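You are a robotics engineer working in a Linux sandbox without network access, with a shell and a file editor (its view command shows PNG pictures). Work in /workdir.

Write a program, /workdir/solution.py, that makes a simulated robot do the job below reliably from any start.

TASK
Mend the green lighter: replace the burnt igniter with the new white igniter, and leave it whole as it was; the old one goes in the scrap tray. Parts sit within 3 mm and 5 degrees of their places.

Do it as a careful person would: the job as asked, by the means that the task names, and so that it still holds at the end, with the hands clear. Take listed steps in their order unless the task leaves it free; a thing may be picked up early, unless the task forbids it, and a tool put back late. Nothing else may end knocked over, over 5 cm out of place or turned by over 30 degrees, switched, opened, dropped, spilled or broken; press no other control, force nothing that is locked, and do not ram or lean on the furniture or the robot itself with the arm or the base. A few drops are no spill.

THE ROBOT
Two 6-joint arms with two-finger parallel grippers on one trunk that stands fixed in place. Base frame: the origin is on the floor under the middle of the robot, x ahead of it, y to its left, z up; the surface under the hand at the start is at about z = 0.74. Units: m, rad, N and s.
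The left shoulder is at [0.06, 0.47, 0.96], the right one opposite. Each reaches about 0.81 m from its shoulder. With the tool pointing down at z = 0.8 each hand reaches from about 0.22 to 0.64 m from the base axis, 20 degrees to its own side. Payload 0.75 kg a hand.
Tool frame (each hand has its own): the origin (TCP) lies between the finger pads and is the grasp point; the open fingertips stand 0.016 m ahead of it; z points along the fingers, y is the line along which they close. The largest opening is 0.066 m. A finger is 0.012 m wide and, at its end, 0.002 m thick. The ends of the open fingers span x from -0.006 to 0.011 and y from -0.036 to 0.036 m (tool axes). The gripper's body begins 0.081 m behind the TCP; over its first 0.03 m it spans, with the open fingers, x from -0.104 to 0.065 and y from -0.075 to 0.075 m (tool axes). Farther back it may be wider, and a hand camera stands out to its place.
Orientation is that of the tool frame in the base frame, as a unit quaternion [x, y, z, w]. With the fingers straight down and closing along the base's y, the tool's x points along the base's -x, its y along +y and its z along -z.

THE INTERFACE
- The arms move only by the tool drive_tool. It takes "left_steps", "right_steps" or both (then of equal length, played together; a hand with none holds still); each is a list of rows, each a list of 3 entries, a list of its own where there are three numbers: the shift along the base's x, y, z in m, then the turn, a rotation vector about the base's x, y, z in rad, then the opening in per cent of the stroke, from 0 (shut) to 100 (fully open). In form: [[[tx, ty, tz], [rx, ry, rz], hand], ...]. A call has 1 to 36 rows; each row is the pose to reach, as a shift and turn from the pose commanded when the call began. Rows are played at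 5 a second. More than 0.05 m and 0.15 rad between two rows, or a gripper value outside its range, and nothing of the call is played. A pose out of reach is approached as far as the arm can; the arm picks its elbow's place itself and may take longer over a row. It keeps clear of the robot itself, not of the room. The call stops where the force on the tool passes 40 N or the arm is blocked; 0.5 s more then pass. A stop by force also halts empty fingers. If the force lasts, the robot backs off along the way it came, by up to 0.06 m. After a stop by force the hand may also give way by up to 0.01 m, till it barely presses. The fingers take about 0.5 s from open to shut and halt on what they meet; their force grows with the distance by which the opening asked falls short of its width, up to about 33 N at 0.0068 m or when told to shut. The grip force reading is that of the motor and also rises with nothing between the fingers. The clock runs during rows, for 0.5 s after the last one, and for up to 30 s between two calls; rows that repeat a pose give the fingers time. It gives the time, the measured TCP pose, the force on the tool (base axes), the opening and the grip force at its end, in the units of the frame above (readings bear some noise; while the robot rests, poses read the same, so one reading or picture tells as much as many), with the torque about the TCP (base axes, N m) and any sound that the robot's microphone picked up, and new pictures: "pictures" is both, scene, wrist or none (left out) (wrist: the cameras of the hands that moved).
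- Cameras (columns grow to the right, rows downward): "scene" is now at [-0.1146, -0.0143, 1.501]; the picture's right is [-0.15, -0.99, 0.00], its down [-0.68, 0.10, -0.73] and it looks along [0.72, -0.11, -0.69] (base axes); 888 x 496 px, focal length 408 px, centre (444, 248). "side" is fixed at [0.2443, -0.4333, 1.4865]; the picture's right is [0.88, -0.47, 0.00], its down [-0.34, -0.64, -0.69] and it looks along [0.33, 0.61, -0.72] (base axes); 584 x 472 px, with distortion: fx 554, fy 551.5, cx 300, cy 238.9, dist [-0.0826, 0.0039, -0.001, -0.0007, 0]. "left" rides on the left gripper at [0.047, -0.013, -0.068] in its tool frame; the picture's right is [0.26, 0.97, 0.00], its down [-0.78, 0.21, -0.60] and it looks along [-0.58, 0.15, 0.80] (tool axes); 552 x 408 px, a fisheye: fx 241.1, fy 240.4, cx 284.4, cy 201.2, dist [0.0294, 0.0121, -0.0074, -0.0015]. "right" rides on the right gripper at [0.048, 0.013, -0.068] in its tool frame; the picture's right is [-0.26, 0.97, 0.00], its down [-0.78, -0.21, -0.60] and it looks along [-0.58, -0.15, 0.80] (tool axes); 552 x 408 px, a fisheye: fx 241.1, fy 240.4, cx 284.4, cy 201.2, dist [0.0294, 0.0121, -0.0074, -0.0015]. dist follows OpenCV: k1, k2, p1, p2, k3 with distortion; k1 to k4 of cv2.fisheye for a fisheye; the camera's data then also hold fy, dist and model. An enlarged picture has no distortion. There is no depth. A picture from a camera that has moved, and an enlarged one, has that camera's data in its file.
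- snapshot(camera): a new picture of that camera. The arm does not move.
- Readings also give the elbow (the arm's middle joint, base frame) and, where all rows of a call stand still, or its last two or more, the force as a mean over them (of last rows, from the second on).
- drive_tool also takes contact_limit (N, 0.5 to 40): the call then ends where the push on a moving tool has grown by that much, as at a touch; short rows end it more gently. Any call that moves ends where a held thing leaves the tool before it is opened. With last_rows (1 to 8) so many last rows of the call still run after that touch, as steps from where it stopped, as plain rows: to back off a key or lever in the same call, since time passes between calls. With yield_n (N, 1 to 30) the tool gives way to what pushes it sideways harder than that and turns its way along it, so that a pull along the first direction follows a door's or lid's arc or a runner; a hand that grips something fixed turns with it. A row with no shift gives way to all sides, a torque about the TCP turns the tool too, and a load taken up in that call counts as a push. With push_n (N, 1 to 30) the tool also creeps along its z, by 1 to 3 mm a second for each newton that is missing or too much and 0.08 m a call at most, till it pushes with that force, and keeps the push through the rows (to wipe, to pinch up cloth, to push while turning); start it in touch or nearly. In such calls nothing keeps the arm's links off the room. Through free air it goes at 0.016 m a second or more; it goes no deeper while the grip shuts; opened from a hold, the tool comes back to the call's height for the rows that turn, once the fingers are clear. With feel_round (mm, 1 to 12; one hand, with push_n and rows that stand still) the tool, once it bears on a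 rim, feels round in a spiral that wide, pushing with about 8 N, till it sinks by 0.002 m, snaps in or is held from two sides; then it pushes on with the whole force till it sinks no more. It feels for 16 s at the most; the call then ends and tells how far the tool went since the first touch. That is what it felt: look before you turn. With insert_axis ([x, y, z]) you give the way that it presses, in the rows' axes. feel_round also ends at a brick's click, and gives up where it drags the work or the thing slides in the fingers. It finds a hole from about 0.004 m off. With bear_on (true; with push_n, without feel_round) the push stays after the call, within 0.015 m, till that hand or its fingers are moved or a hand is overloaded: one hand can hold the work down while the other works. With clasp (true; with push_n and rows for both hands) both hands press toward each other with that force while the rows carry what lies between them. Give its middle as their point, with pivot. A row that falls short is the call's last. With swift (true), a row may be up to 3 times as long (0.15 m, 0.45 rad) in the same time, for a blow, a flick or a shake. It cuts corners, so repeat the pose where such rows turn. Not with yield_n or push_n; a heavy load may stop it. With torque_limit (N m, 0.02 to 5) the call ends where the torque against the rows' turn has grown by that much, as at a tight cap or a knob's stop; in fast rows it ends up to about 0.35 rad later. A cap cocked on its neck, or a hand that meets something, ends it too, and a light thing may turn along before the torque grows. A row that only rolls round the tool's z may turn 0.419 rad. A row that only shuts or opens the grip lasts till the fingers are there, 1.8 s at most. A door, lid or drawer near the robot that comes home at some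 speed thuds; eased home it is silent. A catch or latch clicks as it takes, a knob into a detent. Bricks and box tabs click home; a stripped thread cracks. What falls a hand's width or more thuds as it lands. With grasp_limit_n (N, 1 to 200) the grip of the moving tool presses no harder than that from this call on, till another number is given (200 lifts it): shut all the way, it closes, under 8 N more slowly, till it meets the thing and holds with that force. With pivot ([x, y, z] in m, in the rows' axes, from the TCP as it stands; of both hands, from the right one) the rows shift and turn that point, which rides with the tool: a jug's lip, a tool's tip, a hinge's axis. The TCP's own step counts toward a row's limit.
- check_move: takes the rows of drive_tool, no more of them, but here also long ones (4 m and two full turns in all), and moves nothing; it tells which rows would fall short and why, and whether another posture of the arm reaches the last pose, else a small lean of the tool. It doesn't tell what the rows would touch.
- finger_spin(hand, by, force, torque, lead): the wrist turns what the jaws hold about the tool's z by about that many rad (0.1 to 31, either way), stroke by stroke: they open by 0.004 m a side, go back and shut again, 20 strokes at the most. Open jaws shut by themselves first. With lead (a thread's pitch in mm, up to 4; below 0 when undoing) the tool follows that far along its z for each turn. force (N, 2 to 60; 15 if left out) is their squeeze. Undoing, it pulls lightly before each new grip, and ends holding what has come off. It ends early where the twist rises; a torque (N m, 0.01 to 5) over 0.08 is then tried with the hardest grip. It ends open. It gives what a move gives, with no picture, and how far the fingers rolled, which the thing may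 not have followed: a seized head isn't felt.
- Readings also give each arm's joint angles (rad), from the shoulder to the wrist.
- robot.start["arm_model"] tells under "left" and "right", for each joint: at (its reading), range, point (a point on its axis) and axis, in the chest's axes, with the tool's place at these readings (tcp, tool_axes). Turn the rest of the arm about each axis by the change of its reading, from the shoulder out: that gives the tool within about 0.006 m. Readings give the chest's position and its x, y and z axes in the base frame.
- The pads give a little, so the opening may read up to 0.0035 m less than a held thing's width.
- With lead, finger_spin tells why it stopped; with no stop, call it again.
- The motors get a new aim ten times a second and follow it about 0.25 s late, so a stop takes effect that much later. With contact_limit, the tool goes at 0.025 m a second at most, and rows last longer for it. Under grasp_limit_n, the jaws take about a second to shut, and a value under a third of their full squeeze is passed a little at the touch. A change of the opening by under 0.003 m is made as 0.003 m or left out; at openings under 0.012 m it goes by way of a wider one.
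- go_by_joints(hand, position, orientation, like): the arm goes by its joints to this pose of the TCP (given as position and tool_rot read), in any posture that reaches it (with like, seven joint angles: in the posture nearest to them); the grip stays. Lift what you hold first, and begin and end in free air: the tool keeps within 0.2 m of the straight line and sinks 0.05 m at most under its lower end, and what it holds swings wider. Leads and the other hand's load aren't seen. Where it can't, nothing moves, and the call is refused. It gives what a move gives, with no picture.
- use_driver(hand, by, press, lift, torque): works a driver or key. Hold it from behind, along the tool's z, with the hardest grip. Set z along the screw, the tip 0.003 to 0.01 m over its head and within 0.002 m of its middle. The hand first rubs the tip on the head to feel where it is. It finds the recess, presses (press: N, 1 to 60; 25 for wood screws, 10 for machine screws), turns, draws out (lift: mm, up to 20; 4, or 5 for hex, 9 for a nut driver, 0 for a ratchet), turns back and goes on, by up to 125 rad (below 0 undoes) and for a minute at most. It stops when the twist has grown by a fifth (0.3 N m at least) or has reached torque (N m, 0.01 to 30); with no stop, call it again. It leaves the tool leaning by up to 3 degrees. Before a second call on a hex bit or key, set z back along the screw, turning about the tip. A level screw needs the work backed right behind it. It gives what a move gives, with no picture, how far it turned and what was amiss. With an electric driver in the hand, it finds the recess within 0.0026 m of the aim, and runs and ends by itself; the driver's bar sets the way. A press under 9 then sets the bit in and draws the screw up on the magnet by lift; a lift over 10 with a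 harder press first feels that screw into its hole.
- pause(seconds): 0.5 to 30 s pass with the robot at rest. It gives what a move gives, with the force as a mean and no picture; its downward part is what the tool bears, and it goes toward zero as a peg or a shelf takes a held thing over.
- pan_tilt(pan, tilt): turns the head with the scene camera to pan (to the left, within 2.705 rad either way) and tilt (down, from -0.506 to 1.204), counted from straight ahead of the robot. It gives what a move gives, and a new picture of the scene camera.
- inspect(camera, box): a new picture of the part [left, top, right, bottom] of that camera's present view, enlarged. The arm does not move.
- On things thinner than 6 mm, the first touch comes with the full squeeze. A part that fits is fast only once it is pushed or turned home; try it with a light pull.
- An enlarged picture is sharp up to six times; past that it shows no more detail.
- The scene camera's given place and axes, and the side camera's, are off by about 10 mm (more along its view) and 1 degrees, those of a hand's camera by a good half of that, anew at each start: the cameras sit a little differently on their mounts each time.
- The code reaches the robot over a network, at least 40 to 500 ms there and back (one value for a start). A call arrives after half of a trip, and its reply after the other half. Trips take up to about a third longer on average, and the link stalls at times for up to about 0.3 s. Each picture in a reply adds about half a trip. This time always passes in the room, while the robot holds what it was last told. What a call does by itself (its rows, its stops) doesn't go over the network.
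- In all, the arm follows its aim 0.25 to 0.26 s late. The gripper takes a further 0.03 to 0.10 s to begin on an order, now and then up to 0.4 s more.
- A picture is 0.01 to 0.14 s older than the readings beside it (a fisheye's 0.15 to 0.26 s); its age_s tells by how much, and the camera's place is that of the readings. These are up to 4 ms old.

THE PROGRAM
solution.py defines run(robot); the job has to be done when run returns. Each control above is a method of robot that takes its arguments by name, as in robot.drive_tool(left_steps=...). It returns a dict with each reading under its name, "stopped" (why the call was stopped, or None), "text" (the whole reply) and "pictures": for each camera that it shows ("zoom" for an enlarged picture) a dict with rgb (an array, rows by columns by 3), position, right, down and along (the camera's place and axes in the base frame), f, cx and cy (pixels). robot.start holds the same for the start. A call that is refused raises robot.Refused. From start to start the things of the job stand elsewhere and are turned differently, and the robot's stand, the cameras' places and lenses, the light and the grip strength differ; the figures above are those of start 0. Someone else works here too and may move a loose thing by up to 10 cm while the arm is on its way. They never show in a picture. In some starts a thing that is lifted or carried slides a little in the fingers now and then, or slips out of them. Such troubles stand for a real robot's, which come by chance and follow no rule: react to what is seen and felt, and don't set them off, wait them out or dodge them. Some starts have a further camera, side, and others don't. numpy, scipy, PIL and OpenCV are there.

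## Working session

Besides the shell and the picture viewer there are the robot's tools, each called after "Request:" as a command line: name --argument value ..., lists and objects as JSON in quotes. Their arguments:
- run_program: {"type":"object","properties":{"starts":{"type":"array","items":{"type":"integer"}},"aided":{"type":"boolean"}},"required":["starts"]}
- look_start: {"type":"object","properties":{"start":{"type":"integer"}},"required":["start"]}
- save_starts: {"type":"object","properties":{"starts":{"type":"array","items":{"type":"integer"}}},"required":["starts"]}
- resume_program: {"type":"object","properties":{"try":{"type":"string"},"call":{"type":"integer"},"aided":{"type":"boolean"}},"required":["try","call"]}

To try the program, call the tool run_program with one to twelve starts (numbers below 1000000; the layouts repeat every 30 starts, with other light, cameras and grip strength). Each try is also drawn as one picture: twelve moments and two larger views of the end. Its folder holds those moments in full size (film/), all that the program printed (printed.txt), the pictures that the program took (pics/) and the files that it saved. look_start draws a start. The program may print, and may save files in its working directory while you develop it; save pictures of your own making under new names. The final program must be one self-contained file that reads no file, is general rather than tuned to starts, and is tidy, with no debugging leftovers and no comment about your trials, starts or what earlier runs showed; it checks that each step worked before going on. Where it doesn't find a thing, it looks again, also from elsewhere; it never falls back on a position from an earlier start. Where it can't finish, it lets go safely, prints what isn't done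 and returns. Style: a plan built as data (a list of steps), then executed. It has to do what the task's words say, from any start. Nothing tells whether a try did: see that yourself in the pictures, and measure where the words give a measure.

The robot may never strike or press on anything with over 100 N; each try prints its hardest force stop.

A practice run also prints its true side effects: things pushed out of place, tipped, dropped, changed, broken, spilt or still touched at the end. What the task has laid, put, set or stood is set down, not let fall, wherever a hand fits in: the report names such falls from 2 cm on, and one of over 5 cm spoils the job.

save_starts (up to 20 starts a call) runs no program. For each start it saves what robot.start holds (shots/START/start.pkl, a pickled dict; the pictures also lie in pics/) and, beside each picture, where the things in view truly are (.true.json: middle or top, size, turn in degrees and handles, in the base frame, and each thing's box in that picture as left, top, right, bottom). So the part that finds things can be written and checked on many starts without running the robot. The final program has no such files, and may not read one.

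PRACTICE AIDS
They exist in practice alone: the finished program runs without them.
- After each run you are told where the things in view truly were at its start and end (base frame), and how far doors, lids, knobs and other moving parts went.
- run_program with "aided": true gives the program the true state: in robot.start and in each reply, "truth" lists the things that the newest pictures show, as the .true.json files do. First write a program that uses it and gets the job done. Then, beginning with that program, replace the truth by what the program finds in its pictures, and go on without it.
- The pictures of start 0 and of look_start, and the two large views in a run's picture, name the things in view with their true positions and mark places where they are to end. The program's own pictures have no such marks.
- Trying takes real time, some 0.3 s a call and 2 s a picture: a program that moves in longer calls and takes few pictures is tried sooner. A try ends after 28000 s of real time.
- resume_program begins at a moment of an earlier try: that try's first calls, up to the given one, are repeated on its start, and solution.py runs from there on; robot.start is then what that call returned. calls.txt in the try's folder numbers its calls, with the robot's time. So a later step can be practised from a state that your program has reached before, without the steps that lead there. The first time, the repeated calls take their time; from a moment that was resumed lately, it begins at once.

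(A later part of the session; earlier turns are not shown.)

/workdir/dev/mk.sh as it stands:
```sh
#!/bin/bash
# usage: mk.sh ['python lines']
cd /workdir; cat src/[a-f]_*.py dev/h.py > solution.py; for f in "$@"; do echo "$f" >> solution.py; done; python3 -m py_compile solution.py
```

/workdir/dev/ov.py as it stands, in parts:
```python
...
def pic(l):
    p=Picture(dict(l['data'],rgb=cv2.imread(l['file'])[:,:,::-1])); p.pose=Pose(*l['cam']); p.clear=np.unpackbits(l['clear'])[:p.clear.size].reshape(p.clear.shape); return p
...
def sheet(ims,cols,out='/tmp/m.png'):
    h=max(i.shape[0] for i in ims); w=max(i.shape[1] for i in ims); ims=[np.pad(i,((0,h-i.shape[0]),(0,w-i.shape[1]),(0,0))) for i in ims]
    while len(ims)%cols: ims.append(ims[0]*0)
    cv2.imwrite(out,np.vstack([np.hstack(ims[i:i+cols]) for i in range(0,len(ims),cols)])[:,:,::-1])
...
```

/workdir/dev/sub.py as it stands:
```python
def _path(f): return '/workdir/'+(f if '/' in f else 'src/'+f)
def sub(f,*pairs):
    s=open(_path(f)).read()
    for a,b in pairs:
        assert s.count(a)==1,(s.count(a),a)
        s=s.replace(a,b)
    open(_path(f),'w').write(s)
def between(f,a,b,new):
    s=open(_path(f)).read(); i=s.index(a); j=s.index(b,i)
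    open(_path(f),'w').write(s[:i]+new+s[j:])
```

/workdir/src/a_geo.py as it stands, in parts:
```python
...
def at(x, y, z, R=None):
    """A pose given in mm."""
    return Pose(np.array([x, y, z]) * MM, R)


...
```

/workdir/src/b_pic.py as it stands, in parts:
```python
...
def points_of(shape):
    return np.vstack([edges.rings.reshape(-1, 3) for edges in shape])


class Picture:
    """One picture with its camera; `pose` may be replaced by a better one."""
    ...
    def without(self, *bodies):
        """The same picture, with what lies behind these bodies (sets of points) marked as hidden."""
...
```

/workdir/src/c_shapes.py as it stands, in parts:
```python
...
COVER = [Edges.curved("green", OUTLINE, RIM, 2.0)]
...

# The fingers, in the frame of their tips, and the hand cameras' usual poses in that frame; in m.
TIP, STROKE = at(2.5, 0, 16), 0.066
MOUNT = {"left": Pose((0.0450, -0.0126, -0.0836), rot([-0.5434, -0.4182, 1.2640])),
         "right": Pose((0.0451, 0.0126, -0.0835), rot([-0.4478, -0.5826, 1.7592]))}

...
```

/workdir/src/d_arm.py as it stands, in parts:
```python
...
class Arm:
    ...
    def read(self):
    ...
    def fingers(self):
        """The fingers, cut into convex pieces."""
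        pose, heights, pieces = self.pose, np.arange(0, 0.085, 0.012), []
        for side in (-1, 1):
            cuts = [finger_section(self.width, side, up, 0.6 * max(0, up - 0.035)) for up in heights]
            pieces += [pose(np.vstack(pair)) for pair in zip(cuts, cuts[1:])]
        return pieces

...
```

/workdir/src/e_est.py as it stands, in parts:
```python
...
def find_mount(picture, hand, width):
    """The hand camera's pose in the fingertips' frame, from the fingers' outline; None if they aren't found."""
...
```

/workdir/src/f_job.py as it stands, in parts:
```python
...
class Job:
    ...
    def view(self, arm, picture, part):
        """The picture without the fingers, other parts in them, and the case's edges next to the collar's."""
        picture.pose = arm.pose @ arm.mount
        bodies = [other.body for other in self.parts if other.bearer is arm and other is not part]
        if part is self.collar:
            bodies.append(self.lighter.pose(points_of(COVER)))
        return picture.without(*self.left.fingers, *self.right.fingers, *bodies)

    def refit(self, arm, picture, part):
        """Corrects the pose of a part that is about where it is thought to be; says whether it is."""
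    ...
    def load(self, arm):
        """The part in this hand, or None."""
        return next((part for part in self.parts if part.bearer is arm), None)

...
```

View /tmp/m.png

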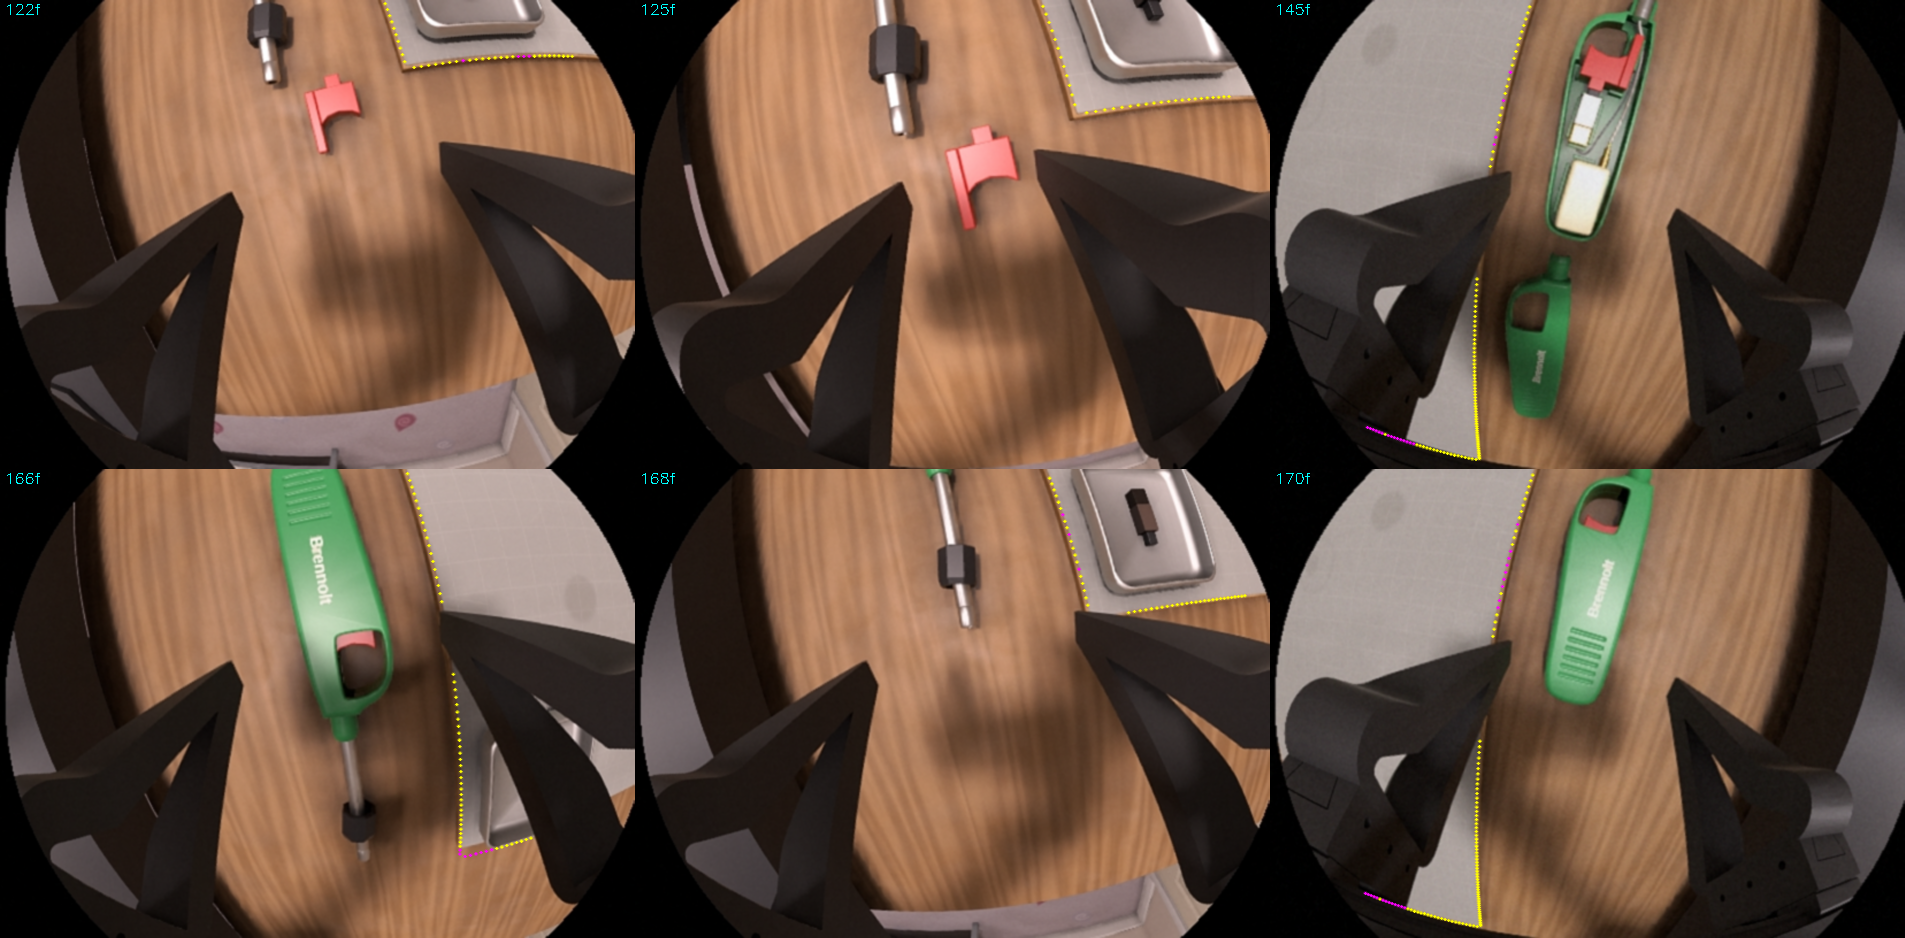

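```bash
cd /workdir && cat > /tmp/e.py <<'E'
exec(open('dev/sub.py').read())
sub('d_arm.py',
('''        """The fingers, cut into convex pieces."""
        pose, heights, pieces = self.pose, np.arange(0, 0.085, 0.012), []
''','''        """The fingers and the rail that they run on, cut into convex pieces."""
        pose, heights = self.pose, np.arange(0, 0.085, 0.012)
        pieces = [pose(RAIL + [0, y, 0]) for y in np.arange(-0.07, 0.08, 0.02)]
'''))
sub('c_shapes.py',
('''TIP, STROKE = at(2.5, 0, 16), 0.066
''','''TIP, STROKE = at(2.5, 0, 16), 0.066
RAIL = np.array([(-0.02, y, z) for y in (-0.01, 0.01) for z in (-0.08, -0.1)])
'''),
('''# The fingers, in the frame of their tips, and the hand cameras' usual poses in that frame; in m.''',
 '''# The fingers and their rail, in the frame of their tips, and the hand cameras' usual poses in that frame; in m.'''))
sub('f_job.py',
('''        """The picture without the fingers, other parts in them, and the case's edges next to the collar's."""
''','''        """The picture without the fingers, other parts in them, and a neighbour that hides this part's edges."""
'''),
('''            bodies.append(self.lighter.pose(points_of(COVER)))
''','''            bodies.append(self.lighter.pose(points_of(COVER)))
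        if part is self.board:
            bodies.append(self.tray.body)
'''))
E
python3 /tmp/e.py; cp -r src old/src_084; bash dev/mk.sh; python3 - <<'E'
import sys; sys.argv=['x']
exec(open('/workdir/dev/ov.py').read())
ims=[]
for run,i in (('082_start73',145),('076_start64',221),('083_start77',None)):
    L=load(run); l=L[i] if i else [x for x in L if x['hand']=='right' and 'file' in x][-3]
    f=[x for x in L if x['hand']==l['hand'] and 'file' in x and x['part']=='board'][1]
    m=find_mount(Picture(dict(f['data'],rgb=cv2.imread(f['file'])[:,:,::-1])),l['hand'],0.0659)
    p=pic(l); p.pose=m; v=p.without(*[RAIL+[0,y,0] for y in np.arange(-0.07,0.08,0.02)])
    im=p.rgb.astype(np.uint8).copy(); im[v.clear==0,0]=160; ims.append(im)
sheet(ims,3)
E
```

```text
(no output)
```

View /tmp/m.png

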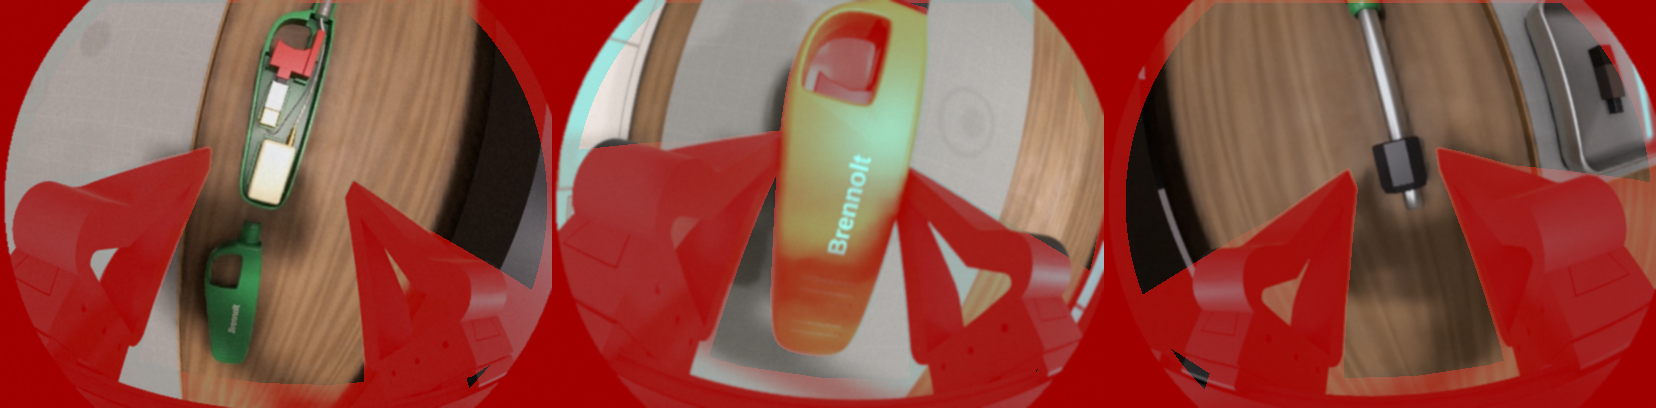

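Request:
run_program --starts '[93,94,95,96,97,98]' --aided true

```text
start 93: the program ran to its end; ended at 503 s after 387 calls; force stops 0; side effects: none; picture: runs/084_start93/film.png
truly, at the start (base frame, m): white igniter middle [0.485, 0.284, 0.757], turned -90.0 degrees; red trigger middle [0.575, 0.171, 0.764], turned -90.0 degrees; green case cover middle [0.572, 0.202, 0.771], turned -90.0 degrees; nose collar middle [0.565, 0.116, 0.764], turned 88.0 degrees; scrap tray top [0.485, -0.135, 0.755], turned -90.0 degrees; scrap tray middle [0.485, -0.135, 0.762], turned -90.0 degrees; gas lighter board middle [0.555, 0.12, 0.745], turned -90.0 degrees; green lighter middle [0.572, 0.146, 0.76], turned -90.0 degrees
truly, at the end (base frame, m): white igniter middle [0.578, 0.209, 0.766], turned -91.0 degrees; red trigger middle [0.574, 0.17, 0.764], turned -91.0 degrees; green case cover middle [0.572, 0.201, 0.771], turned -90.0 degrees; nose collar middle [0.564, 0.114, 0.764], turned 3.0 degrees; burnt igniter middle [0.485, -0.133, 0.761], turned -93.0 degrees; scrap tray top [0.485, -0.135, 0.755], turned -90.0 degrees; scrap tray middle [0.485, -0.135, 0.762], turned -90.0 degrees; green lighter middle [0.572, 0.145, 0.76], turned -90.0 degrees; gas lighter board middle [0.555, 0.12, 0.745], turned -90.0 degrees
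MENDED
0@0 1@12 2@39 f12 3@88 f6 4@119 5@131 6@158 7@187 8@220 9@253 f10 10@300 f12 11@359 12@386 cpu 19

start 94: the program ran to its end; ended at 450 s after 416 calls; force stops 0; side effects: none; picture: runs/084_start94/film.png
truly, at the start (base frame, m): white igniter middle [0.485, 0.285, 0.757], turned -90.0 degrees; red trigger middle [0.574, 0.172, 0.764], turned -90.0 degrees; green case cover middle [0.572, 0.202, 0.771], turned -90.0 degrees; nose collar middle [0.565, 0.116, 0.764], turned 88.0 degrees; scrap tray top [0.485, -0.135, 0.755], turned -90.0 degrees; scrap tray middle [0.485, -0.135, 0.762], turned -90.0 degrees; green lighter middle [0.572, 0.146, 0.76], turned -90.0 degrees; gas lighter board middle [0.555, 0.12, 0.745], turned -90.0 degrees
truly, at the end (base frame, m): white igniter middle [0.578, 0.208, 0.766], turned -90.0 degrees; red trigger middle [0.575, 0.17, 0.764], turned -90.0 degrees; green case cover middle [0.573, 0.2, 0.771], turned -90.0 degrees; nose collar middle [0.565, 0.114, 0.764], turned 180.0 degrees; burnt igniter middle [0.482, -0.133, 0.761], turned -90.0 degrees; scrap tray top [0.485, -0.135, 0.755], turned -90.0 degrees; scrap tray middle [0.485, -0.135, 0.762], turned -90.0 degrees; green lighter middle [0.572, 0.144, 0.76], turned -90.0 degrees; gas lighter board middle [0.555, 0.12, 0.745], turned -90.0 degrees
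MENDED
0@0 1@12 2@50 f16 3@99 f4 4@128 5@140 6@168 7@201 8@234 9@271 f4 10@320 f16 11@379 12@415 cpu 20

start 95: the program ran to its end; ended at 520 s after 408 calls; force stops 0; side effects: none; picture: runs/084_start95/film.png
truly, at the start (base frame, m): white igniter middle [0.485, 0.284, 0.757], turned -90.0 degrees; red trigger middle [0.575, 0.171, 0.764], turned -90.0 degrees; green case cover middle [0.572, 0.202, 0.771], turned -90.0 degrees; nose collar middle [0.565, 0.116, 0.764], turned 88.0 degrees; scrap tray top [0.485, -0.135, 0.755], turned -90.0 degrees; scrap tray middle [0.485, -0.135, 0.762], turned -90.0 degrees; gas lighter board middle [0.555, 0.12, 0.745], turned -90.0 degrees; green lighter middle [0.572, 0.146, 0.76], turned -90.0 degrees
truly, at the end (base frame, m): white igniter middle [0.577, 0.21, 0.766], turned -90.0 degrees; red trigger middle [0.573, 0.171, 0.764], turned -91.0 degrees; green case cover middle [0.571, 0.202, 0.771], turned -90.0 degrees; nose collar middle [0.563, 0.116, 0.764], turned 179.0 degrees; burnt igniter middle [0.488, -0.133, 0.761], turned -89.0 degrees; scrap tray top [0.485, -0.135, 0.755], turned -90.0 degrees; scrap tray middle [0.485, -0.135, 0.762], turned -90.0 degrees; green lighter middle [0.57, 0.146, 0.76], turned -91.0 degrees; gas lighter board middle [0.555, 0.12, 0.745], turned -90.0 degrees
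TROUBLE 8 call 237 the trigger isn't where it should be
MENDED
0@0 1@12 2@39 f12 3@84 f6 4@123 5@134 6@166 7@195 8@230 9@274 f10 10@321 f12 11@380 12@407 cpu 20

start 96: the program ran to its end; ended at 388 s after 291 calls; force stops 0; side effects: gl shell was pushed out of place; picture: runs/084_start96/film.png
truly, at the start (base frame, m): white igniter middle [0.485, 0.285, 0.757], turned -90.0 degrees; red trigger middle [0.574, 0.172, 0.764], turned -90.0 degrees; green case cover middle [0.572, 0.202, 0.771], turned -90.0 degrees; nose collar middle [0.565, 0.116, 0.764], turned 88.0 degrees; scrap tray top [0.485, -0.135, 0.755], turned -90.0 degrees; scrap tray middle [0.485, -0.135, 0.762], turned -90.0 degrees; gas lighter board middle [0.555, 0.12, 0.745], turned -90.0 degrees; green lighter middle [0.572, 0.146, 0.76], turned -90.0 degrees
truly, at the end (base frame, m): gas tank middle [0.365, 0.068, 0.752], turned -93.0 degrees; white igniter middle [0.376, 0.022, 0.755], turned -92.0 degrees; red trigger middle [0.406, -0.165, 0.753], turned -55.0 degrees; green case cover middle [0.372, 0.21, 0.746], turned -90.0 degrees; nose collar middle [0.359, -0.162, 0.752], turned 178.0 degrees; burnt igniter middle [0.484, -0.133, 0.761], turned -89.0 degrees; scrap tray top [0.485, -0.135, 0.755], turned -90.0 degrees; scrap tray middle [0.485, -0.135, 0.762], turned -90.0 degrees; green lighter middle [0.367, -0.041, 0.749], turned -92.0 degrees; gas lighter board middle [0.555, 0.12, 0.745], turned -90.0 degrees
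TROUBLE 8 call 238 a move was stopped: stopped in row 1 (right hand): the held thing left the tool; the commanded pose is now the measured one
TROUBLE 8 call 261 the trigger isn't where it should be
TROUBLE 8 call 281 the trigger isn't where it should be
TROUBLE 8 call 291 the right hand can't reach there
TROUBLE 8 call 291 the right hand can't reach there
TROUBLE 8 call 291 the right hand can't reach there
NOT DONE 8
0@0 1@12 2@38 f14 3@85 f8 4@122 5@133 6@160 7@189 8@220 cpu 42

start 97: the program ran to its end; ended at 452 s after 434 calls; force stops 0; side effects: none; picture: runs/084_start97/film.png
truly, at the start (base frame, m): white igniter middle [0.485, 0.284, 0.757], turned -90.0 degrees; red trigger middle [0.575, 0.171, 0.764], turned -90.0 degrees; green case cover middle [0.572, 0.202, 0.771], turned -90.0 degrees; nose collar middle [0.565, 0.116, 0.764], turned 88.0 degrees; scrap tray top [0.485, -0.135, 0.755], turned -90.0 degrees; scrap tray middle [0.485, -0.135, 0.762], turned -90.0 degrees; gas lighter board middle [0.555, 0.12, 0.745], turned -90.0 degrees; green lighter middle [0.572, 0.146, 0.76], turned -90.0 degrees
truly, at the end (base frame, m): white igniter middle [0.579, 0.211, 0.766], turned -90.0 degrees; red trigger middle [0.575, 0.173, 0.764], turned -90.0 degrees; green case cover middle [0.573, 0.203, 0.77], turned -90.0 degrees; nose collar middle [0.566, 0.116, 0.764], turned 180.0 degrees; burnt igniter middle [0.486, -0.134, 0.761], turned -90.0 degrees; scrap tray top [0.485, -0.135, 0.755], turned -90.0 degrees; scrap tray middle [0.485, -0.135, 0.762], turned -90.0 degrees; green lighter middle [0.573, 0.147, 0.76], turned -90.0 degrees; gas lighter board middle [0.555, 0.12, 0.745], turned -90.0 degrees
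MENDED
0@0 1@12 2@38 f22 3@101 f10 4@136 5@148 6@175 7@209 8@240 9@271 f18 10@326 f20 11@405 12@433 cpu 19

start 98: the program ran to its end; ended at 506 s after 401 calls; force stops 0; side effects: none; picture: runs/084_start98/film.png
truly, at the start (base frame, m): white igniter middle [0.485, 0.284, 0.757], turned -90.0 degrees; red trigger middle [0.575, 0.171, 0.764], turned -90.0 degrees; green case cover middle [0.572, 0.202, 0.771], turned -90.0 degrees; nose collar middle [0.565, 0.116, 0.764], turned 88.0 degrees; scrap tray top [0.485, -0.135, 0.755], turned -90.0 degrees; scrap tray middle [0.485, -0.135, 0.762], turned -90.0 degrees; gas lighter board middle [0.555, 0.12, 0.745], turned -90.0 degrees; green lighter middle [0.572, 0.146, 0.76], turned -90.0 degrees
truly, at the end (base frame, m): white igniter middle [0.578, 0.208, 0.766], turned -90.0 degrees; red trigger middle [0.575, 0.17, 0.764], turned -89.0 degrees; green case cover middle [0.572, 0.2, 0.771], turned -90.0 degrees; nose collar middle [0.566, 0.114, 0.764], turned 180.0 degrees; burnt igniter middle [0.484, -0.134, 0.761], turned -89.0 degrees; scrap tray top [0.485, -0.135, 0.755], turned -90.0 degrees; scrap tray middle [0.485, -0.135, 0.762], turned -90.0 degrees; green lighter middle [0.572, 0.144, 0.76], turned -90.0 degrees; gas lighter board middle [0.555, 0.12, 0.745], turned -90.0 degrees
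MENDED
0@0 1@12 2@39 f12 3@84 f10 4@119 5@131 6@159 7@188 8@229 9@260 f16 10@306 f20 11@369 12@400 cpu 19
```

```bash
cd /workdir && awk '/=== 8/,0' runs/084_start96/log.txt | cut -c1-250 | head -150
```

```text
=== 8 fit the trigger (call 220)
  #221 t277 L n15 tip[335.6 335.4 909.6] F[8 -2 -3] w21.7  e[-15 -18 23 29 -11 -45] miss [5.6 -4.6 9.6 -0.9 -1.9 0.1] 
  #222 t278 R n5 tip[365.3 -268.2 840.9] F[-6 -3 3] w65.7  e[-9 40 -11 39 -13 -52] miss [-5.3 -3.2 -4.1 -0.4 0.7 0.1] 
    fit[112] #223 R board r11 ok 0.73 n30 chi1 d[-0.6 -1.2 -1.8 -0.1 0.2 -0.1] tipd[0.9 0.9 0.8] 
    seek trigger 0.88 [368.1 -255.3 734.0][0.0 0.0 0.0]
    fit[113] #223 R trigger r4 ok 0.88 n133 chi3 d[-0.4 -0.8 2.5 0.0 0.2 -0.4] tipd[0.3 0.6 -2.4] [368.3 -255.6 734.0][0.0 0.0 -0.4]
  #224 t281 R n4 tip[369.4 -227.5 798.1] F[-5 -3 2] w40.6  e[-9 41 -17 51 -5 -64] miss [-1.6 -2.9 -2.5 -0.6 0.2 -0.5] 
    fit[114] #225 R trigger r4 ok 1.00 n152 chi0 d[0.1 0.7 -0.2 0.0 -0.0 0.3] tipd[-0.1 -0.1 0.2] [368.3 -254.9 734.0][0.0 -0.0 -0.1]
    fit[115] #225 R board r6 ok 1.00 n37 chi0 d[-0.2 0.4 -0.1 -0.0 0.0 0.0] tipd[-0.0 -0.4 0.0] 
  #226 t282 R n2 tip[370.8 -224.5 777.4] F[-3 -2 3] w40.6  e[-11 45 -16 55 -5 -73] miss [0.0 -0.3 0.9 -0.1 -0.2 -0.1] 
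    fit[116] #227 R trigger r4 ok 1.00 n152 chi0 d[-0.1 0.0 -0.4 0.0 -0.0 0.0] tipd[-0.0 0.0 0.4] [368.2 -255.2 734.0][0.0 -0.0 -0.1]
    fit[117] #227 R board r6 ok 1.00 n32 chi0 d[-0.5 0.3 -0.1 -0.0 -0.0 0.1] tipd[0.1 -0.1 -0.0] 
  #228 t284 R n2 tip[371.3 -225.0 762.8] F[-3 -1 4] w40.6  e[-15 42 -15 61 -4 -77] miss [0.6 -0.7 -0.7 -0.2 -0.1 0.0] 
  #229 t285 R n2 tip[373.6 -224.6 755.2] F[-1 0 3] w40.6  e[-13 44 -15 56 3 -74] miss [2.9 -0.3 0.7 0.0 -0.5 -0.3] 
  #230 t286 R n2 tip[371.8 -224.7 750.5] F[-4 -2 3] w40.6  e[-9 43 -16 56 5 -73] miss [1.1 -0.4 -0.0 -0.0 -0.2 -0.1] 
    fit[118] #231 R trigger r4 ok 1.00 n152 chi2 d[-0.2 -0.2 -0.8 -0.0 -0.0 -0.1] tipd[-0.0 0.1 0.8] [368.0 -255.4 734.0][0.0 -0.0 -0.2]
    fit[119] #231 R board r6 ok 1.00 n22 chi0 d[0.2 -0.0 0.1 0.0 -0.0 0.0] tipd[-0.2 0.1 -0.0] 
  #232 t288 R n5 tip[371.6 -223.8 751.3] F[0 -1 2] w29.8  e[-10 42 -16 50 6 -68]
    fit[120] #233 R trigger(held) r4 ok 1.00 n117 chi2 d[1.4 0.9 0.0 0.3 0.2 0.1] tipd[0.0 0.0 0.0] [369.2 -254.5 734.1][0.3 0.2 -0.1]
    fit[121] #233 R board r6 ok 1.00 n22 chi0 d[0.1 -0.0 0.1 0.0 -0.0 -0.0] tipd[-0.1 0.0 -0.0] 
  #234 t290 R n2 tip[373.0 -223.7 754.8] F[2 1 -5] w29.8  e[-10 5 -15 50 7 -65] miss [1.5 0.1 -0.5 -0.0 -0.4 -0.0] touch
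  #235 t291 R n2 tip[374.5 -223.4 763.5] F[3 1 -5] w29.8  e[-10 6 -14 47 11 -63] miss [3.0 0.4 0.2 0.0 -0.7 -0.2] touch
  #236 t292 R n3 tip[372.1 -223.5 796.3] F[-1 0 -6] w29.8  e[-10 8 -18 46 7 -59] miss [0.7 0.4 -0.0 0.1 -0.4 0.1] 
  #237 t294 R n4 tip[370.7 -154.4 791.7] F[-5 -4 3] w26.8  e[-8 33 -14 58 -5 -67] miss [-1.2 -2.4 -4.5 -0.7 0.6 0.1] 
  #238 t295 R n4 tip[371.4 -149.5 791.9] F[-2 -3 -1] w0.0 stopped in row 1 (right hand): the held thing left the tool; the commanded pose is now the measured one
   TRUTH white ign [376 22 755] y-92 t0 | red trigg [406 -165 753] y-55 t164 | green cas [372 210 746] y-90 t0 | nose coll [359 -162 752] y178 t90 | scrap tra [485 -135 762] y-90 t0 | green lig [367 -41 749] y-92 t0 | gas tank [365 68 752] y-93 t0 | 
!!! TROUBLE a move was stopped: stopped in row 1 (right hand): the held thing left the tool; the commanded pose is now the measured one
  #239 t297 R n5 tip[370.8 -148.1 792.4] F[3 3 0] w12.0  e[0 0 -1 -13 1 16]
  #240 t298 R n2 tip[370.2 -142.0 801.5] F[0 0 -6] w12.0  e[0 -17 -15 -8 10 4] miss [-0.6 6.2 -2.9 1.7 -0.0 0.8] touch
  #241 t299 R n2 tip[370.2 -140.8 809.4] F[-1 0 -7] w12.0  e[0 -21 -7 -5 3 7] miss [-0.7 7.3 -3.0 1.7 0.1 1.4] 
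=== 8 fit the trigger (call 241)
  #242 t301 R n4 tip[374.9 -192.0 847.3] F[7 6 -4] w66.0  e[-3 -18 7 -10 -1 6] miss [3.4 -2.0 2.3 0.3 0.0 -0.8] 
    fit[122] #243 R board r11 ok 0.98 n65 chi0 d[0.3 0.2 0.2 0.1 0.0 -0.1] tipd[0.2 -0.4 -0.0] 
    seek trigger 0.54 [409.9 -189.1 734.0][0.0 0.0 12.9]
    fit[123] #243 R trigger r4 NO 0.31 n47 chi0 d[0.0 0.0 -0.0 0.0 -0.0 0.0] tipd[0.0 0.0 0.0] 
    fit[124] #243 R trigger r11 NO 0.29 n44 chi2 d[0.0 0.0 -0.0 0.0 -0.0 0.0] tipd[0.0 0.0 0.0] 
    fit[125] #243 R trigger r24 NO 0.29 n44 chi2 d[0.0 0.0 -0.0 0.0 -0.0 0.0] tipd[0.0 0.0 0.0] 
    seek trigger 0.54 [374.7 -82.7 745.0][0.0 0.0 12.9]
    fit[126] #243 R trigger r4 NO 0.51 n42 chi0 d[0.0 -0.0 -0.0 0.0 -0.0 0.0] tipd[0.0 0.0 0.0] 
    fit[127] #243 R trigger r11 NO 0.39 n39 chi7 d[0.0 -0.0 -0.0 0.0 -0.0 0.0] tipd[0.0 0.0 0.0] 
    fit[128] #243 R trigger r24 NO 0.42 n42 chi7 d[0.0 -0.0 -0.0 0.0 -0.0 0.0] tipd[0.0 0.0 0.0] 
  #244 t304 R n5 tip[352.2 -214.4 915.9] F[7 3 -2] w66.0  e[-5 -16 5 -7 6 -3] miss [0.8 0.6 0.9 0.0 -0.2 -0.4] 
    fit[129] #245 R board r11 ok 0.95 n80 chi0 d[-0.1 -0.4 -0.3 -0.0 0.0 -0.0] tipd[0.2 0.2 0.0] 
    seek trigger 0.56 [410.7 -188.3 734.0][0.0 0.0 12.9]
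    fit[130] #245 R trigger r4 NO 0.41 n62 chi0 d[0.0 0.0 -0.0 -0.0 -0.0 -0.0] tipd[0.0 0.0 0.0] 
    fit[131] #245 R trigger r11 NO 0.41 n62 chi0 d[0.0 0.0 -0.0 -0.0 -0.0 -0.0] tipd[0.0 0.0 0.0] 
    fit[132] #245 R trigger r24 NO 0.39 n60 chi0 d[0.0 0.0 -0.0 -0.0 -0.0 -0.0] tipd[0.0 0.0 0.0] 
    seek trigger 0.55 [409.9 -190.7 745.0][0.0 0.0 12.9]
    fit[133] #245 R trigger r4 NO 0.38 n57 chi1 d[0.0 0.0 -0.0 -0.0 -0.0 -0.0] tipd[0.0 0.0 0.0] 
    fit[134] #245 R trigger r11 NO 0.38 n57 chi0 d[0.0 0.0 -0.0 -0.0 -0.0 -0.0] tipd[0.0 0.0 0.0] 
    fit[135] #245 R trigger r24 NO 0.39 n60 chi0 d[0.0 0.0 -0.0 -0.0 -0.0 -0.0] tipd[0.0 0.0 0.0] 
  #246 t308 R n5 tip[301.9 -155.8 910.0] F[0 -1 3] w66.0  e[3 6 11 -4 -4 7] miss [0.4 -0.8 -5.0 -0.7 0.4 0.6] 
    fit[136] #247 R board r11 ok 0.96 n71 chi0 d[-0.7 0.1 -0.9 -0.1 0.0 0.1] tipd[0.4 -0.0 0.4] 
    seek trigger 0.52 [410.1 -189.2 734.0][0.0 0.0 9.6]
    fit[137] #247 R trigger r4 NO 0.38 n41 chi0 d[0.0 -0.0 -0.0 -0.0 0.0 -0.0] tipd[0.0 0.0 0.0] 
    fit[138] #247 R trigger r11 NO 0.28 n31 chi0 d[0.0 -0.0 -0.0 -0.0 0.0 -0.0] tipd[0.0 0.0 0.0] 
    fit[139] #247 R trigger r24 NO 0.38 n42 chi1 d[0.0 -0.0 -0.0 -0.0 0.0 -0.0] tipd[0.0 0.0 0.0] 
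    seek trigger 0.54 [404.6 -188.5 745.0][0.0 0.0 6.4]
    fit[140] #247 R trigger r4 NO 0.35 n38 chi0 d[0.0 -0.0 -0.0 -0.0 0.0 -0.0] tipd[0.0 0.0 0.0] 
    fit[141] #247 R trigger r11 NO 0.36 n39 chi0 d[0.0 -0.0 -0.0 -0.0 0.0 -0.0] tipd[0.0 0.0 0.0] 
    fit[142] #247 R trigger r24 NO 0.33 n36 chi0 d[0.0 -0.0 -0.0 -0.0 0.0 -0.0] tipd[0.0 0.0 0.0] 
  #248 t311 R n7 tip[333.9 -284.9 960.9] F[2 1 -6] w66.0  e[3 -17 6 -7 -6 6] miss [2.4 0.1 5.9 0.6 -0.6 -0.2] 
    fit[143] #249 R board r11 ok 0.97 n76 chi1 d[0.8 -0.8 0.5 -0.1 -0.2 0.0] tipd[-0.2 0.7 -0.1] 
    seek trigger 0.55 [410.7 -186.7 734.0][0.0 0.0 12.9]
    fit[144] #249 R trigger r4 NO 0.36 n55 chi1 d[-0.0 -0.0 0.0 -0.0 0.0 0.0] tipd[0.0 0.0 0.0] 
    fit[145] #249 R trigger r11 NO 0.40 n61 chi1 d[-0.0 -0.0 0.0 -0.0 0.0 0.0] tipd[0.0 0.0 0.0] 
    fit[146] #249 R trigger r24 NO 0.45 n69 chi1 d[-0.0 -0.0 0.0 -0.0 0.0 0.0] tipd[0.0 0.0 0.0] 
    seek trigger 0.55 [411.3 -192.0 745.0][0.0 0.0 16.1]
    fit[147] #249 R trigger r4 NO 0.36 n55 chi1 d[0.0 -0.0 -0.0 -0.0 -0.0 -0.0] tipd[0.0 0.0 0.0] 
    fit[148] #249 R trigger r11 NO 0.50 n76 chi4 d[0.0 -0.0 -0.0 -0.0 -0.0 -0.0] tipd[0.0 0.0 0.0] 
    fit[149] #249 R trigger r24 NO 0.50 n76 chi2 d[0.0 -0.0 -0.0 -0.0 -0.0 -0.0] tipd[0.0 0.0 0.0] 
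  #250 t314 R n4 tip[327.0 -300.3 900.5] F[1 1 3] w66.0  e[3 16 14 -5 -18 2] miss [-3.0 -0.3 0.5 -0.0 0.5 0.0] 
    seek trigger 0.49 [333.1 -19.7 734.0][0.0 0.0 -80.8]
  #252 t319 R n12 tip[356.7 -54.5 837.0] F[-6 -7 0] w66.0  e[4 7 -11 -6 11 9] miss [-1.7 -1.4 -8.0 -0.4 -0.3 0.1] 
    fit[150] #253 R board r11 ok 1.00 n27 chi0 d[0.5 0.1 0.4 0.0 -0.0 -0.0] tipd[-0.4 -0.1 -0.2] 
    seek trigger 0.23 None
    seek trigger 0.58 [368.6 22.9 745.0][0.0 0.0 3.2]
    fit[151] #253 R trigger r4 NO 0.51 n71 chi0 d[-0.0 -0.0 0.0 -0.0 0.0 -0.0] tipd[0.0 0.0 0.0] 
    fit[152] #253 R trigger r11 NO 0.51 n71 chi0 d[-0.0 -0.0 0.0 -0.0 0.0 -0.0] tipd[0.0 0.0 0.0] 
    fit[153] #253 R trigger r24 NO 0.39 n60 chi15 d[-0.0 -0.0 0.0 -0.0 0.0 -0.0] tipd[0.0 0.0 0.0] 
  #254 t322 R n5 tip[339.2 -76.2 913.8] F[5 8 -2] w66.0  e[-6 -31 8 3 12 3] miss [0.7 1.9 -1.2 -0.2 -0.3 0.1] 
    fit[154] #255 R board r11 ok 1.00 n52 chi2 d[-1.5 0.4 1.9 0.1 -0.1 0.1] tipd[1.5 0.1 -1.5] 
    seek trigger 0.17 None
    seek trigger 0.50 [362.0 -20.6 745.0][0.0 0.0 -6.4]
    fit[155] #255 R trigger r4 NO 0.46 n70 chi0 d[0.0 0.0 -0.0 -0.0 -0.0 -0.0] tipd[0.0 0.0 0.0] 
    fit[156] #255 R trigger r11 NO 0.41 n62 chi0 d[0.0 0.0 -0.0 -0.0 -0.0 -0.0] tipd[0.0 0.0 0.0] 
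    fit[157] #255 R trigger r24 NO 0.50 n76 chi2 d[0.0 0.0 -0.0 -0.0 -0.0 -0.0] tipd[0.0 0.0 0.0] 
  #256 t326 R n5 tip[289.1 -19.4 915.0] F[-4 -9 0] w66.0  e[6 3 -3 -3 -1 10] miss [0.6 -1.3 0.0 -0.2 0.3 0.1] 
    fit[158] #257 R board r11 ok 1.00 n38 chi2 d[-1.3 -0.1 -1.2 -0.0 0.1 0.0] tipd[0.9 0.1 0.6] 
    seek trigger 0.21 None
    seek trigger 0.46 [359.6 -17.4 745.0][0.0 0.0 -6.4]
    fit[159] #257 R trigger r4 NO 0.42 n64 chi0 d[0.0 0.0 -0.0 -0.0 0.0 0.0] tipd[0.0 0.0 0.0] 
    fit[160] #257 R trigger r11 NO 0.42 n64 chi0 d[0.0 0.0 -0.0 -0.0 0.0 0.0] tipd[0.0 0.0 0.0] 
    fit[161] #257 R trigger r24 NO 0.42 n64 chi0 d[0.0 0.0 -0.0 -0.0 0.0 0.0] tipd[0.0 0.0 0.0] 
  #258 t329 R n7 tip[319.0 -147.3 959.8] F[6 6 0] w66.0  e[-2 -25 16 3 -3 -4] miss [0.6 0.7 4.8 0.3 -0.1 -0.3] 
    fit[162] #259 R board r11 ok 0.99 n100 chi1 d[0.5 0.2 1.4 0.0 -0.2 0.0] tipd[-0.2 0.1 -0.6] 
    seek trigger 0.22 None
    seek trigger 0.50 [364.2 7.9 745.0][0.0 0.0 -3.2]
    fit[163] #259 R trigger r4 NO 0.57 n68 chi0 d[0.0 0.0 -0.0 0.0 -0.0 -0.0] tipd[0.0 0.0 0.0] 
    fit[164] #259 R trigger r11 ok 0.76 n65 chi4 d[2.0 8.7 4.8 0.0 1.9 5.8] tipd[-0.1 -0.4 -0.5] [366.2 16.2 749.2][-0.1 1.9 2.6]
  #260 t334 R n11 tip[366.6 45.1 810.4] F[-8 -11 1] w40.9  e[5 4 -9 0 5 7] miss [-1.1 -2.2 -5.2 -0.4 0.0 0.2] 
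    fit[165] #261 R trigger r4 NO 0.20 n29 chi1 d[0.0 -0.0 0.0 0.0 0.0 -0.0] tipd[0.0 0.0 0.0] 
    fit[166] #261 R trigger r11 NO 0.17 n23 chi2 d[0.0 -0.0 0.0 0.0 0.0 -0.0] tipd[0.0 0.0 0.0] 
    fit[167] #261 R trigger r24 NO 0.11 n17 chi1 d[0.0 -0.0 0.0 0.0 0.0 -0.0] tipd[0.0 0.0 0.0] 
   TRUTH white ign [376 22 755] y-92 t0 | red trigg [406 -165 753] y-55 t164 | green cas [372 210 746] y-90 t0 | nose coll [359 -162 752] y178 t90 | scrap tra [485 -135 762] y-90 t0 | green lig [367 -41 749] y-92 t0 | gas tank [365 68 752] y-93 t0 | 
!!! TROUBLE the trigger isn't where it should be
=== 8 fit the trigger (call 261)
  #262 t336 R n4 tip[368.8 5.6 856.6] F[9 10 -2] w66.0  e[1 -35 6 -2 0 8] miss [0.6 -1.0 -3.5 -0.2 0.3 -0.1] 
    fit[168] #263 R board r11 ok 0.93 n50 chi1 d[1.6 1.0 0.8 0.1 -0.2 0.0] tipd[-1.2 -0.7 0.2] 
    seek trigger 0.32 None
    seek trigger 0.44 None
  #264 t339 R n5 tip[349.0 -15.3 932.0] F[7 9 0] w66.0  e[4 -42 25 2 -7 0] miss [0.9 2.7 1.8 -0.1 0.0 -0.1] 
    fit[169] #265 R board r11 ok 0.95 n80 chi1 d[-1.0 -0.2 -1.3 -0.0 0.2 0.0] tipd[0.3 0.2 0.5] 
    seek trigger 0.26 None
    seek trigger 0.42 None
  #266 t342 R n5 tip[298.3 40.1 932.0] F[-5 -10 -1] w66.0  e[6 2 -1 1 0 8] miss [0.1 -1.8 1.8 0.2 -0.2 0.2] 
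    fit[170] #267 R board r11 ok 0.92 n44 chi1 d[-0.9 -0.2 -0.8 -0.0 0.1 0.0] tipd[0.6 0.2 0.4] 
    seek trigger 0.24 None
    seek trigger 0.46 [411.7 157.2 745.0][0.0 0.0 86.8]
    fit[171] #267 R trigger r4 NO 0.37 n56 chi3 d[-0.0 0.0 -0.0 -0.0 0.0 0.0] tipd[0.0 0.0 0.0] 
    fit[172] #267 R trigger r11 NO 0.39 n60 chi3 d[-0.0 0.0 -0.0 -0.0 0.0 0.0] tipd[0.0 0.0 0.0] 
    fit[173] #267 R trigger r24 NO 0.39 n60 chi2 d[-0.0 0.0 -0.0 -0.0 0.0 0.0] tipd[0.0 0.0 0.0] 
  #268 t346 R n7 tip[326.3 -86.5 956.9] F[7 8 -1] w66.0  e[-7 -28 14 10 6 -8] miss [-1.2 1.6 1.9 0.2 -0.4 -0.2] 
    fit[174] #269 R board r11 ok 1.00 n78 chi0 d[0.2 0.2 0.7 -0.0 -0.1 0.0] tipd[-0.0 -0.1 -0.4] 
    seek trigger 0.18 None
    seek trigger 0.44 None
  #270 t350 R n10 tip[327.5 -298.9 907.2] F[8 3 -2] w66.0  e[-1 -5 11 -6 -10 -4] miss [-2.5 1.1 7.2 1.0 -0.1 -0.2] 
    seek trigger 0.49 [332.7 -18.0 734.0][0.0 0.0 -85.5]
  #272 t355 R n12 tip[358.9 -53.8 833.5] F[-6 -7 1] w66.0  e[2 6 -4 -3 8 2] miss [0.7 -0.3 -11.5 -0.7 -0.1 0.1] 
    fit[175] #273 R board r11 ok 0.93 n26 chi1 d[1.0 0.1 1.3 0.1 -0.0 -0.1] tipd[-0.8 -0.1 -0.9] 
    seek trigger 0.23 None
    seek trigger 0.52 [369.9 20.8 745.0][0.0 0.0 3.2]
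    fit[176] #273 R trigger r4 NO 0.42 n59 chi0 d[0.0 0.0 0.0 0.0 -0.0 0.0] tipd[0.0 0.0 0.0] 
    fit[177] #273 R trigger r11 NO 0.23 n35 chi6 d[0.0 0.0 0.0 0.0 -0.0 0.0] tipd[0.0 0.0 0.0] 
    fit[178] #273 R trigger r24 NO 0.19 n29 chi76 d[0.0 0.0 0.0 0.0 -0.0 0.0] tipd[0.0 0.0 0.0] 
  #274 t358 R n5 tip[339.3 -78.7 914.4] F[5 8 -2] w66.0  e[-2 -33 16 -1 4 3] miss [1.1 -0.2 -0.6 -0.1 0.0 0.1] 
    fit[179] #275 R board r11 ok 1.00 n53 chi1 d[-0.9 0.1 -0.2 -0.0 0.1 0.0] tipd[0.6 -0.0 -0.2] 
    seek trigger 0.16 None
    seek trigger 0.50 [362.5 -21.8 745.0][0.0 0.0 -6.4]
    fit[180] #275 R trigger r4 NO 0.45 n69 chi0 d[-0.0 0.0 0.0 -0.0 -0.0 0.0] tipd[0.0 0.0 0.0] 
    fit[181] #275 R trigger r11 NO 0.45 n69 chi0 d[-0.0 0.0 0.0 -0.0 -0.0 0.0] tipd[0.0 0.0 0.0] 
    fit[182] #275 R trigger r24 NO 0.41 n62 chi1 d[-0.0 0.0 0.0 -0.0 -0.0 0.0] tipd[0.0 0.0 0.0] 
  #276 t362 R n5 tip[287.5 -20.9 915.7] F[-4 -8 1] w66.0  e[5 11 -11 -2 3 8] miss [-0.7 -2.4 0.7 -0.0 -0.1 0.1] 
    fit[183] #277 R board r11 ok 1.00 n38 chi1 d[-0.9 -0.2 -0.8 -0.0 0.1 -0.0] tipd[0.6 0.2 0.4] 
    seek trigger 0.22 None
    seek trigger 0.44 None
  #278 t365 R n7 tip[318.2 -146.5 959.4] F[7 7 0] w66.0  e[-3 -22 17 -1 -1 -2] miss [-0.0 2.1 4.4 0.4 0.0 -0.1] 
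    fit[184] #279 R board r11 ok 1.00 n98 chi1 d[0.9 -1.6 0.0 -0.1 -0.2 -0.0] tipd[-0.2 1.2 0.2] 
    seek trigger 0.19 None
    seek trigger 0.49 [363.9 8.3 745.0][0.0 0.0 -3.2]
```

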